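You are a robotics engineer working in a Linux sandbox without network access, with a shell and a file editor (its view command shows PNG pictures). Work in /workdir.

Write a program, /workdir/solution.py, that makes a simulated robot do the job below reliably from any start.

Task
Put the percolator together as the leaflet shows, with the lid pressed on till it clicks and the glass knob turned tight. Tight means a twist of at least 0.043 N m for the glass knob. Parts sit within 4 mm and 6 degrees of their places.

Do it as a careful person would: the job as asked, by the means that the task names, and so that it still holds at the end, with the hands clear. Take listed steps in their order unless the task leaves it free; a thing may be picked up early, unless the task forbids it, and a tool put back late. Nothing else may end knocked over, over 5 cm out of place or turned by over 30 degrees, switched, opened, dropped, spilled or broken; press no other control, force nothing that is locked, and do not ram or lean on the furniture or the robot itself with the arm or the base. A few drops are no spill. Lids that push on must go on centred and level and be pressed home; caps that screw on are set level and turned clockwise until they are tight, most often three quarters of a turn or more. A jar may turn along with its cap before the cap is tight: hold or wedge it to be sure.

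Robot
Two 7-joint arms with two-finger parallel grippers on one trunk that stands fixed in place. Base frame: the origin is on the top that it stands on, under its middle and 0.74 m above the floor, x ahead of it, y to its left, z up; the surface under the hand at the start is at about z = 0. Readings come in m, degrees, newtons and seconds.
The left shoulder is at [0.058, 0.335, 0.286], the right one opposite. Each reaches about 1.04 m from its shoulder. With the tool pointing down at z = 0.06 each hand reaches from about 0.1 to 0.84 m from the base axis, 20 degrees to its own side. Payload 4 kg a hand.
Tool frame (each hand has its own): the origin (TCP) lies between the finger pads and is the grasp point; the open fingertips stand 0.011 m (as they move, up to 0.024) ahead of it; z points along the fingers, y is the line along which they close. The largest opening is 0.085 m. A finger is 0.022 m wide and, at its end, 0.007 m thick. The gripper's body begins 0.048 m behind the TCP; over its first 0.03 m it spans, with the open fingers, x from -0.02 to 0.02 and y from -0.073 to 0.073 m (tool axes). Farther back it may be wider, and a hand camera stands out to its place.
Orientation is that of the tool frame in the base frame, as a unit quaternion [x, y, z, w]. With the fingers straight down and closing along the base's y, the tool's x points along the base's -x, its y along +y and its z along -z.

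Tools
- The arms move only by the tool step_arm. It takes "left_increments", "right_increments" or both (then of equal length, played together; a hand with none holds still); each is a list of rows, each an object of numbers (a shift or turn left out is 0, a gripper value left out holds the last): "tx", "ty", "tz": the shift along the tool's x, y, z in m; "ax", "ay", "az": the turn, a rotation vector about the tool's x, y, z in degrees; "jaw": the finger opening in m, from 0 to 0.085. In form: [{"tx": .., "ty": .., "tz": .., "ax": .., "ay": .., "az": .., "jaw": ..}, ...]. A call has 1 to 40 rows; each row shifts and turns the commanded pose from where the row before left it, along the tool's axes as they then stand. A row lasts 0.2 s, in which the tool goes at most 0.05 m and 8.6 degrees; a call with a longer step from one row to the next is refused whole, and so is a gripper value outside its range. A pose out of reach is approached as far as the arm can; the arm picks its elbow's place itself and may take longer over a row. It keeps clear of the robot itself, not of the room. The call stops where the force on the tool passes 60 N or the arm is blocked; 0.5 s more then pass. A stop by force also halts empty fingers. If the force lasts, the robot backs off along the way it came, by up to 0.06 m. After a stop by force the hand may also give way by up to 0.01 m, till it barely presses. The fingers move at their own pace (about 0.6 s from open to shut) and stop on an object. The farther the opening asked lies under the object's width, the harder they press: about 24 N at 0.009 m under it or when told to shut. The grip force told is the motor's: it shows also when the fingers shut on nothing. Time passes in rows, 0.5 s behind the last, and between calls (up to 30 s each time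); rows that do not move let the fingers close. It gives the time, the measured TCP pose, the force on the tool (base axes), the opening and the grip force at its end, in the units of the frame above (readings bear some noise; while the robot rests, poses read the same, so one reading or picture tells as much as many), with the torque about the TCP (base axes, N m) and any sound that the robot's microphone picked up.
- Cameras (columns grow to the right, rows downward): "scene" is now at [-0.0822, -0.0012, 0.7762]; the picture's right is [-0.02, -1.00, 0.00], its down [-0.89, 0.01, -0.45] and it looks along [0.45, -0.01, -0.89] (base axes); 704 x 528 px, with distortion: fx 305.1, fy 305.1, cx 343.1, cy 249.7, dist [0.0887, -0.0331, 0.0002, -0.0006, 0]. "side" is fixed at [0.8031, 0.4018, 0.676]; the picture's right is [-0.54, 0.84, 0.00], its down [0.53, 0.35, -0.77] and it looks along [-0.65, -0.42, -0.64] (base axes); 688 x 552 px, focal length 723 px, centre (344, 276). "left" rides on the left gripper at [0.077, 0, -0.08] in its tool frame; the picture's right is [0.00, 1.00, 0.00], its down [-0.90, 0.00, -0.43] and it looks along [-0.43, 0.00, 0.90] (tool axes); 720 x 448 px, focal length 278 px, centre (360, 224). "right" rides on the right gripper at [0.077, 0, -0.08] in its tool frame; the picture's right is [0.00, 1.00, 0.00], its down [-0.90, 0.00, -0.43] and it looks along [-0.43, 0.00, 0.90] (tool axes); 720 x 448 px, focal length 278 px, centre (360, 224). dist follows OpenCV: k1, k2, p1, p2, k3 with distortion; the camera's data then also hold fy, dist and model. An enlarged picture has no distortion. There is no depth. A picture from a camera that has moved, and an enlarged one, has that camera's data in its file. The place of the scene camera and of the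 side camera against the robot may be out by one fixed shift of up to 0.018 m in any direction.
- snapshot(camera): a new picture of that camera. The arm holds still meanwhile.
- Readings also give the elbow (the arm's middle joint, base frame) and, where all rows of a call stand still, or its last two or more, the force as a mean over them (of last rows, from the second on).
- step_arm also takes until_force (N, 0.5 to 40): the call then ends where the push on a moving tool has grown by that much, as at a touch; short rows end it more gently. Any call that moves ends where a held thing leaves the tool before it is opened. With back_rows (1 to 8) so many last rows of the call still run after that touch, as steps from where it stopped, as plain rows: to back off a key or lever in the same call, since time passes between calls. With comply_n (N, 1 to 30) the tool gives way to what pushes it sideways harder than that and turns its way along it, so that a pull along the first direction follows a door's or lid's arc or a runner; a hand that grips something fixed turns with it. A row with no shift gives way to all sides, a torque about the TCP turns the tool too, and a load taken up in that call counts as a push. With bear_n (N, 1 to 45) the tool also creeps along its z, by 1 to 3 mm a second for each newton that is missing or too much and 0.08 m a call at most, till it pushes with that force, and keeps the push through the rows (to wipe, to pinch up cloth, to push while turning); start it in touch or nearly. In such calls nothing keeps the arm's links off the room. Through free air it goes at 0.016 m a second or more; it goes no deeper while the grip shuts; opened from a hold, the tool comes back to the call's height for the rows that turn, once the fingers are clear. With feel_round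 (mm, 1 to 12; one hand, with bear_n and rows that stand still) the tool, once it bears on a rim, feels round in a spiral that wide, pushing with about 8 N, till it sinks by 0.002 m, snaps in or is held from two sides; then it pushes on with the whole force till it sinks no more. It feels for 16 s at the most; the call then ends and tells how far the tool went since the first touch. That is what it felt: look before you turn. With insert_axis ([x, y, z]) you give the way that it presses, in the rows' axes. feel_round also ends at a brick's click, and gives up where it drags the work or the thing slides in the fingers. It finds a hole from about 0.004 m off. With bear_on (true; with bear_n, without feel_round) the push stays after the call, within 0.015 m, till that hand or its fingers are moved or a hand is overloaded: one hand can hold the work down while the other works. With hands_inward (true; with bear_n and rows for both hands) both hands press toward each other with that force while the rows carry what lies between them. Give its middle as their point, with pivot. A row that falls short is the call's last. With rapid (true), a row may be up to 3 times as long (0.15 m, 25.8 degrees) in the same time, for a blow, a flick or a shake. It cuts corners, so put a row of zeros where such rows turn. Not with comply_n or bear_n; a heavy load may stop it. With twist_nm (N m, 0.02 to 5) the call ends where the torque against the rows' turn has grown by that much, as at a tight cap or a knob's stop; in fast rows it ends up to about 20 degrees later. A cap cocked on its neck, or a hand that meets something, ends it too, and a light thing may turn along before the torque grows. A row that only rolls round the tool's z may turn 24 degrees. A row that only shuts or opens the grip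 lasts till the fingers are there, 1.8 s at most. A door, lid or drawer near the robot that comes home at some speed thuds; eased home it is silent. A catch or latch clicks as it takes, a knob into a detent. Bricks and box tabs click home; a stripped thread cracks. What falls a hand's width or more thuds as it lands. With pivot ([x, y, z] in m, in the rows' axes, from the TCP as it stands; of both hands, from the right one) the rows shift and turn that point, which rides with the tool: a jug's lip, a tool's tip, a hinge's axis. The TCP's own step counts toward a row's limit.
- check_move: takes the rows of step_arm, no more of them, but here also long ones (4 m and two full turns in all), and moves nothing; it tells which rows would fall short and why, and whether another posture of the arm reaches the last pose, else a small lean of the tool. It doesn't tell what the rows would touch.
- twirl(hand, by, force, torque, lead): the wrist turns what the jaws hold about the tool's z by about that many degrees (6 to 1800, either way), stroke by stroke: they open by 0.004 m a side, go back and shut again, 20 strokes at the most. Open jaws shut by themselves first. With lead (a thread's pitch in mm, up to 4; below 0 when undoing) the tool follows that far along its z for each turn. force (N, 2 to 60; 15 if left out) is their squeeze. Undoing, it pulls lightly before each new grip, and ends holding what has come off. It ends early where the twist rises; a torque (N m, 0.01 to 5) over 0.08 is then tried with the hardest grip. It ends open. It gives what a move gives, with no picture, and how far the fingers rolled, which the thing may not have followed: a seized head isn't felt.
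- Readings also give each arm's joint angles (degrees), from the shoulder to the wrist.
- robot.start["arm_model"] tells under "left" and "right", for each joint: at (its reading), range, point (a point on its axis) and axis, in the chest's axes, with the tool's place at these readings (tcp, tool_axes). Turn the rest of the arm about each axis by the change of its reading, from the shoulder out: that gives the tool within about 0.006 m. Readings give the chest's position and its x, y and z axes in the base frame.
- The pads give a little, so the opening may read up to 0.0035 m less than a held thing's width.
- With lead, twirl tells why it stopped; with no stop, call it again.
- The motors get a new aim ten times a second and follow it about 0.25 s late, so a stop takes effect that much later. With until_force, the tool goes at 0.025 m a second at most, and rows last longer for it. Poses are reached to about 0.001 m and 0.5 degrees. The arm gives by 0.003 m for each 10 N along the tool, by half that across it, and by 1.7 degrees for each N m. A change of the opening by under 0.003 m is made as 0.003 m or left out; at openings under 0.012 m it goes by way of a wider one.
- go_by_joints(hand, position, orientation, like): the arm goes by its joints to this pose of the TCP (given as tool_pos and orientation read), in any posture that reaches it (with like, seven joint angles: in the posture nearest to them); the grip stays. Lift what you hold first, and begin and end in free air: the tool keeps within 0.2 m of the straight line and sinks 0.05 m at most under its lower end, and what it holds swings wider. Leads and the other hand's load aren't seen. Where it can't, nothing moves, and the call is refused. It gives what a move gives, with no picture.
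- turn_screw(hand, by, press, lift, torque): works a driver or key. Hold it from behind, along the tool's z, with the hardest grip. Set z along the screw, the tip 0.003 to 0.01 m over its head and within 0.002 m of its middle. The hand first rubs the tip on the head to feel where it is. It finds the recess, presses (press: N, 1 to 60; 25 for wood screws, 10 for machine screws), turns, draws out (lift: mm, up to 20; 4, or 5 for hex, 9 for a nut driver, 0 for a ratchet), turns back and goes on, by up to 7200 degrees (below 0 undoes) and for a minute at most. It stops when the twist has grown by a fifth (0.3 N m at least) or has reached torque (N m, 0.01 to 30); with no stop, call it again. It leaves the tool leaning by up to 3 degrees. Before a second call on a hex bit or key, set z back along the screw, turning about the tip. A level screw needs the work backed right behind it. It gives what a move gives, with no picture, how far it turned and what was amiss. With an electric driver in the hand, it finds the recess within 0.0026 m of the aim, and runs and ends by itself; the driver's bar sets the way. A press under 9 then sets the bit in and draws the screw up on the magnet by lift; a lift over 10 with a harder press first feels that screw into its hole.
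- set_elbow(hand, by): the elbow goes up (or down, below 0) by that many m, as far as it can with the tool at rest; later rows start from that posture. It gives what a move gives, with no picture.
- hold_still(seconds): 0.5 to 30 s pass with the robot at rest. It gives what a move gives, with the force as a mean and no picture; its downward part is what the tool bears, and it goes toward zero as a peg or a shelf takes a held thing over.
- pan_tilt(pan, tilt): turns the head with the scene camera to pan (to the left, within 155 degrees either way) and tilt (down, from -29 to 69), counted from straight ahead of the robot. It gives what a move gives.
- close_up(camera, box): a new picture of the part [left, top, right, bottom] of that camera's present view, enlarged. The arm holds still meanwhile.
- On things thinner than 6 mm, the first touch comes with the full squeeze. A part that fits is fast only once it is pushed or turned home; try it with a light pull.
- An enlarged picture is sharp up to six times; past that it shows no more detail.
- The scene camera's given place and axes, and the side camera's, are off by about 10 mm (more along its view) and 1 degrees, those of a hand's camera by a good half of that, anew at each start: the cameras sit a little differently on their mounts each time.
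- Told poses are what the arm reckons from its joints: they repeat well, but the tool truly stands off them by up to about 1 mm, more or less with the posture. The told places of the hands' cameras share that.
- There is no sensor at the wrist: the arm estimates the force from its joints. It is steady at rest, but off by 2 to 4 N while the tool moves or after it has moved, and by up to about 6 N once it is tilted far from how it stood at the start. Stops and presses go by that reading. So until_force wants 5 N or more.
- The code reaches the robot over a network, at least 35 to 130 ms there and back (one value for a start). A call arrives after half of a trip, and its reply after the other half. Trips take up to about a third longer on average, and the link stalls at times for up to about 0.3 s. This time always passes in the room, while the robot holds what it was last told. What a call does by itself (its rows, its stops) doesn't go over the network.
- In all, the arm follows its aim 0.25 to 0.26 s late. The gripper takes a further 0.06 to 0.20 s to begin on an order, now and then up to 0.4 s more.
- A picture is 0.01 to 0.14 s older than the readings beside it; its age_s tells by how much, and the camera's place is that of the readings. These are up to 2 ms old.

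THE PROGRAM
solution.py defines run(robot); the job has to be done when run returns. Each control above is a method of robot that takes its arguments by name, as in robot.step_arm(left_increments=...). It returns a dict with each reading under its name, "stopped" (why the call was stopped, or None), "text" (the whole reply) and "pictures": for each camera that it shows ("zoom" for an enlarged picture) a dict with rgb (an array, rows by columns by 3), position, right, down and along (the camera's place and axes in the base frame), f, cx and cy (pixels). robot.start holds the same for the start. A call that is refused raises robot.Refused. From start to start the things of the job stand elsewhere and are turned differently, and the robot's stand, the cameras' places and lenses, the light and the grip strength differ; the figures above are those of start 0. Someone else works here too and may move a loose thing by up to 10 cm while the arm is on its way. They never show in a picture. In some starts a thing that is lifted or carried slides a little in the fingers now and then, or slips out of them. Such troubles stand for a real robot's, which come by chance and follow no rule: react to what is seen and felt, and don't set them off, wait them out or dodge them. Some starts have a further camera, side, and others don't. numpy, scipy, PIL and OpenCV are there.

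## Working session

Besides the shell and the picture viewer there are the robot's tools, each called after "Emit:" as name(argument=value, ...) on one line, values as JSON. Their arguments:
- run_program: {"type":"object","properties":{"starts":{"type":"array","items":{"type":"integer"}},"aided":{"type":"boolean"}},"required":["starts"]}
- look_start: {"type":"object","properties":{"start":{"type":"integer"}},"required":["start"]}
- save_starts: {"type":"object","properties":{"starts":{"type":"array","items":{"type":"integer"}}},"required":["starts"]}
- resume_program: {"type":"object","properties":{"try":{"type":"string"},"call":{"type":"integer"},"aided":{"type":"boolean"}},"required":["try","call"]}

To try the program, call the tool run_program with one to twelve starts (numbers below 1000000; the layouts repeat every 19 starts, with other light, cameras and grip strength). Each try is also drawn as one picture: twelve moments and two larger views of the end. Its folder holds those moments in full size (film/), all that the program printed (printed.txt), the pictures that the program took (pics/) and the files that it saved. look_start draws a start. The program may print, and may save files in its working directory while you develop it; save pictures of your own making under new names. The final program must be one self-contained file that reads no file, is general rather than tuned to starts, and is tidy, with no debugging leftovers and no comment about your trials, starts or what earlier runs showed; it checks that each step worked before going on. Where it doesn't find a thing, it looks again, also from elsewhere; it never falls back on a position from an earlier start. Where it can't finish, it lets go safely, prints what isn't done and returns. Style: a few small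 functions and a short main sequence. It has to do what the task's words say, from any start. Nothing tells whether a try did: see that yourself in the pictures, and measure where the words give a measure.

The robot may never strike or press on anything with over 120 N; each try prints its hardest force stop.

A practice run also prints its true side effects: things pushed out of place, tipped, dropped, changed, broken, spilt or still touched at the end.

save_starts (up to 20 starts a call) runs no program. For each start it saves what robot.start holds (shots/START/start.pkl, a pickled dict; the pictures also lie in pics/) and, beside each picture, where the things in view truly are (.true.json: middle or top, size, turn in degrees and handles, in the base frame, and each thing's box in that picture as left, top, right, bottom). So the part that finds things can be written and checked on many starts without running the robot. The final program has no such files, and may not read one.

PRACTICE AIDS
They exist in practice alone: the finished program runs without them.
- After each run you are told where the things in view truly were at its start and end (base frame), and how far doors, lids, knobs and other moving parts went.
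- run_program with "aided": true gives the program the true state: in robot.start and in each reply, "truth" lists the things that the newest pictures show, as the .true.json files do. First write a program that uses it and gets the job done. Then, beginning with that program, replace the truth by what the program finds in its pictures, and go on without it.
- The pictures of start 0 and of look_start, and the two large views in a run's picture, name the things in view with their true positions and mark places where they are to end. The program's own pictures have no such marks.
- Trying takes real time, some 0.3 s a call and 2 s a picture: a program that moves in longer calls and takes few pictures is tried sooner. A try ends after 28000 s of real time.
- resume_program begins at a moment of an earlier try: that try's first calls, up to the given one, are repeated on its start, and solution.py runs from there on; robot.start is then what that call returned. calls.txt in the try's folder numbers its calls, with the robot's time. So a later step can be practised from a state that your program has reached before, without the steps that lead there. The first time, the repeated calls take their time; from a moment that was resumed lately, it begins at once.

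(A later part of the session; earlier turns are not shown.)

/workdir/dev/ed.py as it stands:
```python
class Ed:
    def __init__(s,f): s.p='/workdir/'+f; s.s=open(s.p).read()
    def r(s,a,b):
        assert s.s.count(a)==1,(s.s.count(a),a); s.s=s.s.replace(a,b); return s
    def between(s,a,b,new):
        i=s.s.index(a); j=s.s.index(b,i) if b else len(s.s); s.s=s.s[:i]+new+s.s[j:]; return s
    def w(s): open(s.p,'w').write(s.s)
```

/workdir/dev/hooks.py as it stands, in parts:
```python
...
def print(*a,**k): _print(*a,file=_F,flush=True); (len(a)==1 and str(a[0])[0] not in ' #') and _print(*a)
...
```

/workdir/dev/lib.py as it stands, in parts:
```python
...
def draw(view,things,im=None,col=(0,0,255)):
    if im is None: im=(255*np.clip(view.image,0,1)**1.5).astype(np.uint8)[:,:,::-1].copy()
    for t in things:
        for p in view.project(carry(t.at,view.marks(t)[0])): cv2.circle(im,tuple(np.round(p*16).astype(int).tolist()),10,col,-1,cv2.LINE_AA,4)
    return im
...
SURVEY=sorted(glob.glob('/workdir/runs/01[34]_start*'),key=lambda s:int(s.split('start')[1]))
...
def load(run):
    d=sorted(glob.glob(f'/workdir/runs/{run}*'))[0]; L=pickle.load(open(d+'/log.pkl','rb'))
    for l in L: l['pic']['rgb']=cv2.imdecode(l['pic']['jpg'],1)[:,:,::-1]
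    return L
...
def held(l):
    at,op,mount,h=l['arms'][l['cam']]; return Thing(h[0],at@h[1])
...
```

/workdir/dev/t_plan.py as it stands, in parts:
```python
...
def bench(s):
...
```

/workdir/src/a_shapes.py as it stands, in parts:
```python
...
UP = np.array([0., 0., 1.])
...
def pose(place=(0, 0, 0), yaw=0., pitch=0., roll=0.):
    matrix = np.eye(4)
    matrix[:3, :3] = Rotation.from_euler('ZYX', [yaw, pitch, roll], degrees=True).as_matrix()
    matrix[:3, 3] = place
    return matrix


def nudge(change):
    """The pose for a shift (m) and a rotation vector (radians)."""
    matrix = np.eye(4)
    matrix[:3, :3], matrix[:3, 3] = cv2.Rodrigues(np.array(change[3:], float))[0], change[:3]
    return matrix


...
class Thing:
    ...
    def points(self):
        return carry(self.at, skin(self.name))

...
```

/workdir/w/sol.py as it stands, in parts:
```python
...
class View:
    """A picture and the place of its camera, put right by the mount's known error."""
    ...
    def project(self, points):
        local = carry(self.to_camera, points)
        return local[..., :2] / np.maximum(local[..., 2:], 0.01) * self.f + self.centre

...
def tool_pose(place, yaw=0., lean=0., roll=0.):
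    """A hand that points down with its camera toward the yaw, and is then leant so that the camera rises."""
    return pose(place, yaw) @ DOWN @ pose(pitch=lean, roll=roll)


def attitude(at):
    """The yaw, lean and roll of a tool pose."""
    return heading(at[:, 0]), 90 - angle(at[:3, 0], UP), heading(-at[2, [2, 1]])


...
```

```bash
cd /workdir/dev; export OMP_NUM_THREADS=1 OPENBLAS_NUM_THREADS=1; python3 - <<'E'
from ed import Ed
Ed('src/a_shapes.py').r("""RESTS = {'stem': [0, 99], 'spring': [0, 90], 'basket': [0, 88, 180], 'filter': [0, 152], 'spreader': [0, 161],
         'lid': [0, 154], 'knob': [0, 90, 122, 180]}""","""RESTS = {'stem': [0, 99], 'spring': [0, 90], 'basket': [0, 88, 180], 'filter': [0, 152, 180], 'spreader': [0, 161, 180],
         'lid': [0, 154, 180], 'knob': [0, 90, 122, 180]}""").between("def pose(","def nudge","""def pose(place=(0, 0, 0), yaw=0., pitch=0., roll=0.):
    matrix = np.eye(4)
    for axis, turn in ((2, yaw), (1, pitch), (0, roll)):
        if turn:
            matrix = matrix @ nudge(np.radians(turn) * np.eye(6)[3 + axis])
    matrix[:3, 3] = place
    return matrix


""").w()
e=Ed('src/e_plan.py')
e.r("""# The first band is the one by which it goes into the pot; the others serve to pick it up when it has fallen over.
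Band = namedtuple('Band', 'width height depth')""","""# It goes into the pot by its first band. The others, of which those with a roll are end to end, serve when it has fallen over.
Band = namedtuple('Band', 'width height depth roll', defaults=[0])""")
e.r("'spring': [Band(0.0138, 0.011, 0.004)]","'spring': [Band(0.0138, 0.011, 0.004), Band(0.0177, 0.009, 0.005, 90)]")
e.r("Band(0.0822, 0.018, 0.012)]","Band(0.0822, 0.018, 0.012), Band(0.05, 0.025, -0.022, 90)]")
e.r("'knob': [Band(0.0328, 0.017, 0.005)]","'knob': [Band(0.0328, 0.017, 0.005), Band(0.0312, 0.0156, 0.008, 90)]")
e.r("tool_pose(UP * band.height, lean=slant)","tool_pose(UP * band.height, 0, slant, band.roll)")
e.r("range(-180, 180, 10)):\n        _, lean, roll = attitude(part.at @ tool_pose(UP, turn, slant))","range(-180, 180, 180 if band.roll else 10)):\n        _, lean, roll = attitude(part.at @ tool_pose(UP, turn, slant, band.roll))")
e.r("side * tilt).at @ inv(held.at)","side * tilt).at @ pose(yaw=band.roll) @ inv(held.at)")
e.r("abs(attitude(rest)[2]) < 1:","abs(attitude(rest)[2]) < 3:")
e.r("[:2 if part.tilt > 30 else 1]","[:None if part.tilt > 30 else 1]")
e.r("""    places = sorted(((cost + 200 * max(0, 0.2 - norm(points[arms[0]][:, :2] - place[:2], axis=1).min()), place)
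                     for cost, place in places), key=lambda pair: pair[0])[:8]
""","""    places = [(cost + 8 / (norm(points[arms[0]][:, :2] - place[:2], axis=1).min() + 0.04), place) for cost, place in places]
""")
e.w()
Ed('src/c_search.py').between("    return [(cost(place), place) for place","\n\ndef refit","""    places = np.array(list(product(np.arange(0.2, 0.56, 0.05), np.arange(-0.45, 0.46, 0.05), [0])))
    return sorted(((cost(place), place) for place in places), key=lambda pair: pair[0])[:40]
""").w()
E
python3 - <<'E'
from lib import *
print(abs(pose((1,2,3),10,20,30)[:3,:3]-Rotation.from_euler('ZYX',[10,20,30],degrees=True).as_matrix()).max())
import timeit; print(timeit.timeit(lambda:pose((1,2,3),10),number=2000)/2000, timeit.timeit(lambda:Rotation.from_euler('ZYX',[10,20,30],degrees=True).as_matrix(),number=2000)/2000)
E
timeout 560 python3 t_mc.py "range(200)" fallen > ../w/mc_f.txt; wc -l ../w/mc_f.txt; grep -cE "NONE|LOOP" ../w/mc_f.txt; grep -E "NONE|LOOP" ../w/mc_f.txt | head -40; grep -vE "NONE|LOOP" ../w/mc_f.txt | head -10
```

```text
2.220446049250313e-16
1.790249300029245e-05 1.3478634499733743e-05
200 ../w/mc_f.txt
33
3 L3 stem [0.4 0.3] t99 h172 |l -8,-31 b1->t99 [0.62 0.45] |l 0,-31 b1->t99 [0.57 0.35] |l -0,-31 b1->t99 [0.62 0.45] |l 0,-31 b1->t99 [0.57 0.35] |l -0,-31 b1->t99 [0.62 0.45] LOOP 4s
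9 L9 knob [ 0.16 -0.24] t180 h-102 |l -87,50 b0->t90 [0.41 0.46] |l 30,-30 b0->t90 [0.57 0.45] |l 0,-30 b0->t90 [0.41 0.46] |l 30,-30 b0->t90 [0.57 0.45] |l 0,-30 b0->t90 [0.41 0.46] LOOP 7s
20 L1 spring [0.29 0.17] t90 h-172 NONE 1s
28 L9 knob [ 0.24 -0.37] t180 h18 |l -72,70 b0->t90 [0.41 0.46] |l 30,-30 b0->t90 [0.57 0.45] |l 0,-30 b0->t90 [0.41 0.46] |l 30,-30 b0->t90 [0.57 0.45] |l 0,-30 b0->t90 [0.41 0.46] LOOP 4s
30 L11 stem [0.36 0.21] t99 h-147 |l 33,-41 b1->t99 [0.46 0.49] |l 30,-31 b1->t99 [0.57 0.45] |l 0,-31 b1->t99 [0.46 0.49] |l 30,-31 b1->t99 [0.57 0.45] |l 0,-31 b1->t99 [0.46 0.49] LOOP 5s
32 L13 stem [0.28 0.05] t99 h165 NONE 2s
36 L17 stem [0.32 0.29] t99 h-167 |l 13,-31 b1->t99 [0.62 0.45] |l 0,-11 b1->t99 [0.24 0.04] |l -60,-11 b1->t99 [0.62 0.45] |l -0,-11 b1->t99 [0.24 0.04] |l -60,-11 b1->t99 [0.62 0.45] LOOP 8s
56 L18 basket [0.35 0.31] t88 h-164 |l 16,-12 b1->t88 [0.57 0.45] |l 0,-12 b1->t88 [0.52 0.4 ] |l -0,-12 b1->t88 [0.57 0.45] |l -0,-12 b1->t88 [0.52 0.4 ] |l -0,-12 b1->t88 [0.57 0.45] LOOP 3s
70 L13 spring [0.25 0.17] t90 h-13 NONE 1s
71 L14 spring [0.27 0.26] t90 h-131 NONE 0s
76 L0 knob [ 0.26 -0.34] t180 h28 |l -62,50 b0->t90 [0.36 0.46] |l 30,-40 b0->t90 [0.46 0.46] |l 30,-40 b0->t90 [0.36 0.46] |l 30,-40 b0->t90 [0.46 0.46] |l 30,-40 b0->t90 [0.36 0.46] LOOP 4s
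77 L1 knob [ 0.22 -0.32] t180 h-47 |l -92,50 b0->t90 [0.36 0.46] |l 30,-40 b0->t90 [0.32 0.35] |l 0,-40 b0->t90 [0.36 0.46] |l 30,-40 b0->t90 [0.32 0.35] |l 0,-40 b0->t90 [0.36 0.46] LOOP 5s
81 L5 spring [0.35 0.3 ] t90 h-140 |l 40,-30 b0->t90 [0.56 0.45] |l 0,-30 b0->t90 [0.46 0.45] |l 30,-30 b0->t90 [0.56 0.45] |l 0,-30 b0->t90 [0.46 0.45] |l 30,-30 b0->t90 [0.56 0.45] LOOP 3s
88 L12 stem [0.34 0.2 ] t99 h-112 |l 68,-31 b1->t99 [0.62 0.45] |l 0,-31 b1->t99 [0.51 0.49] |l 30,-31 b1->t99 [0.62 0.45] |l 0,-31 b1->t99 [0.51 0.49] |l 30,-31 b1->t99 [0.62 0.45] LOOP 6s
90 L14 spring [0.34 0.22] t90 h-108 NONE 1s
93 L17 knob [ 0.17 -0.34] t90 h-121 NONE 0s
94 L18 stem [0.34 0.47] t99 h-157 |l 23,-31 b1->t99 [0.62 0.45] |l -0,-31 b1->t99 [0.62 0.35] |l 0,-31 b1->t99 [0.62 0.45] |l -0,-31 b1->t99 [0.62 0.35] |l 0,-31 b1->t99 [0.62 0.45] LOOP 4s
100 L5 knob [ 0.37 -0.22] t122 h-9 |l 171,-8 b0->t90 [0.41 0.46] |l 30,-30 b0->t90 [0.57 0.45] |l 0,-30 b0->t90 [0.41 0.46] |l 30,-30 b0->t90 [0.57 0.45] |l 0,-30 b0->t90 [0.41 0.46] LOOP 3s
101 L6 knob [0.65 0.23] t122 h106 NONE 1s
113 L18 stem [0.4  0.47] t99 h-140 |l 40,-31 b1->t99 [0.62 0.45] |l -0,-31 b1->t99 [0.62 0.35] |l 0,-31 b1->t99 [0.62 0.45] |l -0,-31 b1->t99 [0.62 0.35] |l 0,-31 b1->t99 [0.62 0.45] LOOP 5s
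117 L3 knob [ 0.24 -0.3 ] t180 h-175 |l -70,50 b0->t90 [0.41 0.46] |l 30,-30 b0->t90 [0.52 0.45] |l 0,-30 b0->t90 [0.41 0.46] |l 30,-30 b0->t90 [0.52 0.45] |l 0,-30 b0->t90 [0.41 0.46] LOOP 5s
133 L0 knob [ 0.18 -0.24] t122 h-46 NONE 0s
136 L3 stem [0.39 0.29] t99 h134 |l -46,-21 b1->t99 [0.62 0.45] |l 0,-31 b1->t99 [0.57 0.35] |l -0,-31 b1->t99 [0.62 0.45] |l 0,-31 b1->t99 [0.57 0.35] |l -0,-31 b1->t99 [0.62 0.45] LOOP 5s
151 L18 spring [0.3  0.38] t90 h-112 |l 68,-30 b0->t90 [0.56 0.45] |l 0,-30 b0->t90 [0.51 0.35] |l 0,-30 b0->t90 [0.56 0.45] |l 0,-30 b0->t90 [0.51 0.35] |l 0,-30 b0->t90 [0.56 0.45] LOOP 3s
152 L0 stem [0.36 0.36] t99 h-166 |l 14,-41 b1->t99 [0.51 0.49] |l 30,-31 b1->t99 [0.62 0.45] |l 0,-31 b1->t99 [0.51 0.49] |l 30,-31 b1->t99 [0.62 0.45] |l 0,-31 b1->t99 [0.51 0.49] LOOP 4s
164 L12 stem [0.41 0.36] t99 h-168 |l 12,-31 b1->t99 [0.62 0.45] |l 0,-31 b1->t99 [0.51 0.49] |l 30,-31 b1->t99 [0.62 0.45] |l 0,-31 b1->t99 [0.51 0.49] |l 30,-31 b1->t99 [0.62 0.45] LOOP 4s
165 L13 spring [0.19 0.19] t90 h-21 NONE 1s
171 L0 stem [0.39 0.24] t99 h141 |l -39,-21 b0->t99 [0.51 0.49] |l 30,-31 b1->t99 [0.62 0.45] |l 0,-31 b1->t99 [0.51 0.49] |l 30,-31 b1->t99 [0.62 0.45] |l 0,-31 b1->t99 [0.51 0.49] LOOP 5s
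176 L5 knob [ 0.48 -0.11] t180 h-64 |l 26,60 b0->t90 [0.41 0.46] |l 30,-30 b0->t90 [0.57 0.45] |l 0,-30 b0->t90 [0.41 0.46] |l 30,-30 b0->t90 [0.57 0.45] |l 0,-30 b0->t90 [0.41 0.46] LOOP 18s
184 L13 stem [0.34 0.07] t99 h141 |l -39,9 b0->t99 [0.51 0.49] |l 30,-31 b1->t99 [0.62 0.45] |l 0,-31 b1->t99 [0.46 0.49] |l 30,-31 b1->t99 [0.57 0.45] |l 0,-31 b1->t99 [0.46 0.49] LOOP 5s
186 L15 basket [0.17 0.13] t88 h-140 |r 40,-12 b1->t88 [ 0.57 -0.3 ] |r -0,-12 b1->t88 [ 0.57 -0.4 ] |r -0,-12 b1->t88 [ 0.57 -0.3 ] |r -0,-12 b1->t88 [ 0.57 -0.4 ] |r -0,-12 b1->t88 [ 0.57 -0.3 ] LOOP 3s
188 L17 stem [0.43 0.35] t99 h147 |l -33,-21 b1->t99 [0.62 0.45] |l -0,-11 b1->t99 [0.24 0.04] |l -60,-11 b1->t99 [0.62 0.45] |l -0,-11 b1->t99 [0.24 0.04] |l -60,-11 b1->t99 [0.62 0.45] LOOP 9s
191 L1 knob [ 0.19 -0.42] t122 h-147 |r 33,-38 b0->t122 [ 0.31 -0.26] |l -30,-8 b0->t90 [0.36 0.46] |l 30,-40 b0->t90 [0.32 0.35] |l 0,-40 b0->t90 [0.36 0.46] |l 30,-40 b0->t90 [0.32 0.35] LOOP 3s
0 L0 basket [0.25 0.21] t88 h-67 |l 22,-30 b2->t88 [0.44 0.47] |l -60,2 b1->t40 [0.54 0.46] |l 15,-0 d-0 2s
1 L1 basket [0.29 0.19] t88 h112 |r 112,12 b1->t40 [0.49 0.44] |l 15,-0 d0 2s
2 L2 spring [0.39 0.33] t90 h33 |l 33,-40 b0->t0 [0.55 0.4 ] |l 7,0 d28 2s
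4 L4 knob [ 0.18 -0.29] t90 h63 |l -117,50 d0 0s
5 L5 knob [ 0.45 -0.25] t122 h19 |r 19,-2 b0->t90 [ 0.53 -0.4 ] |r 0,-20 b0->t0 [0.4  0.45] |l 14,0 d0 3s
6 L6 basket [0.27 0.  ] t88 h-5 |r -5,2 b1->t40 [ 0.54 -0.29] |r 0,-0 d-0 2s
7 L7 basket [0.37 0.11] t88 h108 |l 19,-30 b2->t88 [0.45 0.43] |l 90,2 b1->t40 [0.44 0.46] |l 15,-0 d0 2s
8 L8 spring [0.48 0.15] t90 h-76 |l 14,15 b1->t90 [0.5  0.46] |l 90,50 b0->t0 [0.5  0.45] |l 21,0 d28 7s
10 L10 knob [0.2  0.04] t122 h-175 |l -175,-2 b0->t90 [0.31 0.26] |l 60,60 d0 2s
11 L11 stem [0.47 0.26] t99 h25 |l 25,-39 b0->t0 [0.5  0.45] |l 20,0 d0 2s
```

```bash
cd /workdir/dev; export OMP_NUM_THREADS=1 OPENBLAS_NUM_THREADS=1; python3 - <<'E'
from ed import Ed
Ed('src/c_search.py').r("np.arange(0.2, 0.56, 0.05)","np.arange(0.2, 0.66, 0.05)").r("[:40]","[:70]").r("30 * norm((place - [0.35, 0, 0]) * [1, 0.5, 0])","30 * norm(place - [0.35, 0, 0])").w()
E
python3 - <<'E'
from t_plan import *
ims=[]
for s in range(19):
    b=bench(s); d=[x for x in SURVEY if int(x.split('start')[1])%19==s%19][0]; v=View(pickle.load(open(d+'/log.pkl','rb'))[0]['pic'])
    im=draw(v,[])
    for c,p in b.places: cv2.circle(im,tuple((v.project(p)).astype(int).tolist()),3,(0,160,0) if c<35 else (0,0,255),-1)
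    ims.append(im[140:400,150:550])
ims.append(ims[0]*0)
cv2.imwrite('../w/a.png',np.vstack([np.hstack(ims[k:k+4]) for k in range(0,20,4)]))
E
F=$(grep -E "NONE|LOOP" ../w/mc_f.txt | cut -d' ' -f1 | tr '\n' ','); timeout 500 python3 t_mc.py "[$F]" fallen | cut -c1-200
```

```text
3 L3 stem [0.4 0.3] t99 h172 |l -8,-21 b1->t99 [0.67 0.45] |l -0,59 b1->t0 [0.6  0.45] |l 5,0 d0 3s
9 L9 knob [ 0.16 -0.24] t180 h-102 |r 48,-30 b0->t90 [ 0.63 -0.45] |r 0,-10 b0->t90 [ 0.53 -0.4 ] |r 0,-30 b0->t0 [ 0.65 -0.45] |r -15,0 d0 7s
20 L1 spring [0.29 0.17] t90 h-172 NONE 1s
28 L9 knob [ 0.24 -0.37] t180 h18 |r -12,-40 b0->t90 [ 0.63 -0.45] |r 0,-10 b0->t90 [ 0.53 -0.4 ] |r 0,-30 b0->t0 [ 0.65 -0.45] |r -15,0 d0 4s
30 L11 stem [0.36 0.21] t99 h-147 |l 33,-41 b1->t99 [0.51 0.49] |l 30,-31 b1->t99 [0.62 0.45] |l 0,-31 b1->t99 [0.51 0.49] |l 30,-31 b1->t99 [0.62 0.45] |l 0,-31 b1->t99 [0.51 0.49] LOOP 7s
32 L13 stem [0.28 0.05] t99 h165 NONE 2s
36 L17 stem [0.32 0.29] t99 h-167 |l 13,-31 b1->t99 [0.62 0.45] |l 0,-11 b1->t99 [0.72 0.45] |l -0,69 d-0 2s
56 L18 basket [0.35 0.31] t88 h-164 |l 16,-12 b1->t88 [0.57 0.45] |l -0,-2 b1->t88 [0.67 0.45] |l -0,-2 b1->t88 [0.57 0.45] |l -0,-2 b1->t88 [0.67 0.45] |l -0,-2 b1->t88 [0.57 0.45] LOOP 3s
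70 L13 spring [0.25 0.17] t90 h-13 NONE 1s
71 L14 spring [0.27 0.26] t90 h-131 NONE 1s
76 L0 knob [ 0.26 -0.34] t180 h28 |r -2,-40 b0->t90 [ 0.58 -0.4 ] |r 0,-20 b0->t0 [ 0.6 -0.4] |r -3,-0 d0 4s
77 L1 knob [ 0.22 -0.32] t180 h-47 |r 13,-40 b0->t90 [ 0.58 -0.4 ] |r 0,-20 b0->t0 [ 0.6 -0.4] |r -3,-0 d0 6s
81 L5 spring [0.35 0.3 ] t90 h-140 |l 40,-30 b0->t90 [0.56 0.45] |l 0,-10 b0->t90 [0.66 0.45] |l -0,60 b0->t0 [0.55 0.45] |l 15,-0 d28 4s
88 L12 stem [0.34 0.2 ] t99 h-112 |l 68,-31 b1->t99 [0.62 0.45] |l 0,-31 b1->t99 [0.51 0.49] |l 30,-21 b1->t99 [0.67 0.45] |l -0,59 b1->t0 [0.6  0.45] |l 5,0 d0 6s
90 L14 spring [0.34 0.22] t90 h-108 NONE 1s
93 L17 knob [ 0.17 -0.34] t90 h-121 NONE 0s
94 L18 stem [0.34 0.47] t99 h-157 |l 23,-21 b1->t99 [0.67 0.45] |l -0,59 b1->t0 [0.6  0.45] |l 5,0 d0 2s
100 L5 knob [ 0.37 -0.22] t122 h-9 |r -9,-32 b0->t90 [ 0.63 -0.45] |r 0,-10 b0->t90 [ 0.29 -0.26] |l -150,50 d-0 3s
101 L6 knob [0.65 0.23] t122 h106 NONE 1s
113 L18 stem [0.4  0.47] t99 h-140 |l 40,-21 b1->t99 [0.67 0.45] |l -0,59 b1->t0 [0.6  0.45] |l 5,0 d0 3s
117 L3 knob [ 0.24 -0.3 ] t180 h-175 |r 5,-40 b0->t90 [ 0.26 -0.21] |r 120,-20 b0->t0 [ 0.25 -0.2 ] |l -70,0 d0 7s
133 L0 knob [ 0.18 -0.24] t122 h-46 NONE 0s
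136 L3 stem [0.39 0.29] t99 h134 |l -46,-21 b1->t99 [0.67 0.45] |l -0,59 b1->t0 [0.6  0.45] |l 5,0 d0 4s
151 L18 spring [0.3  0.38] t90 h-112 |l 68,-30 b0->t90 [0.56 0.45] |l 0,-10 b0->t90 [0.66 0.45] |l -0,60 b0->t0 [0.55 0.45] |l 15,-0 d28 3s
152 L0 stem [0.36 0.36] t99 h-166 |l 14,-31 b1->t99 [0.62 0.45] |l -0,-31 b1->t99 [0.51 0.49] |l 30,-31 b1->t99 [0.62 0.45] |l 0,-31 b1->t99 [0.51 0.49] |l 30,-31 b1->t99 [0.62 0.45] LOOP 5s
164 L12 stem [0.41 0.36] t99 h-168 |l 12,-21 b1->t99 [0.67 0.45] |l -0,59 b1->t0 [0.6  0.45] |l 5,0 d0 3s
165 L13 spring [0.19 0.19] t90 h-21 NONE 1s
171 L0 stem [0.39 0.24] t99 h141 |l -39,-21 b0->t99 [0.62 0.45] |l 0,-31 b1->t99 [0.51 0.49] |l 30,-31 b1->t99 [0.62 0.45] |l 0,-31 b1->t99 [0.51 0.49] |l 30,-31 b1->t99 [0.62 0.45] LOOP 7s
176 L5 knob [ 0.48 -0.11] t180 h-64 |l 26,60 b0->t90 [0.41 0.46] |l 30,-30 b0->t90 [0.57 0.45] |l 0,-30 b0->t90 [0.41 0.46] |l 30,-30 b0->t90 [0.57 0.45] |l 0,-30 b0->t90 [0.41 0.46] LOOP 21s
184 L13 stem [0.34 0.07] t99 h141 |l -39,9 b0->t99 [0.51 0.49] |l 30,-31 b1->t99 [0.62 0.45] |l 0,-31 b1->t99 [0.51 0.49] |l 30,-31 b1->t99 [0.62 0.45] |l 0,-31 b1->t99 [0.51 0.49] LOOP 7s
186 L15 basket [0.17 0.13] t88 h-140 |r 40,-12 b1->t88 [ 0.62 -0.35] |r -0,-12 b1->t88 [ 0.62 -0.45] |r -0,-12 b1->t88 [ 0.62 -0.35] |r -0,-12 b1->t88 [ 0.62 -0.45] |r -0,-12 b1->t88 [ 0.62 -0.35] LOO
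188 L17 stem [0.43 0.35] t99 h147 |l -33,-21 b1->t99 [0.62 0.45] |l -0,-11 b1->t99 [0.72 0.45] |l -0,69 d-0 3s
191 L1 knob [ 0.19 -0.42] t122 h-147 |r 33,-38 b0->t122 [ 0.61 -0.39] |r 60,12 b0->t90 [ 0.62 -0.4 ] |r -0,60 d0 3s
```

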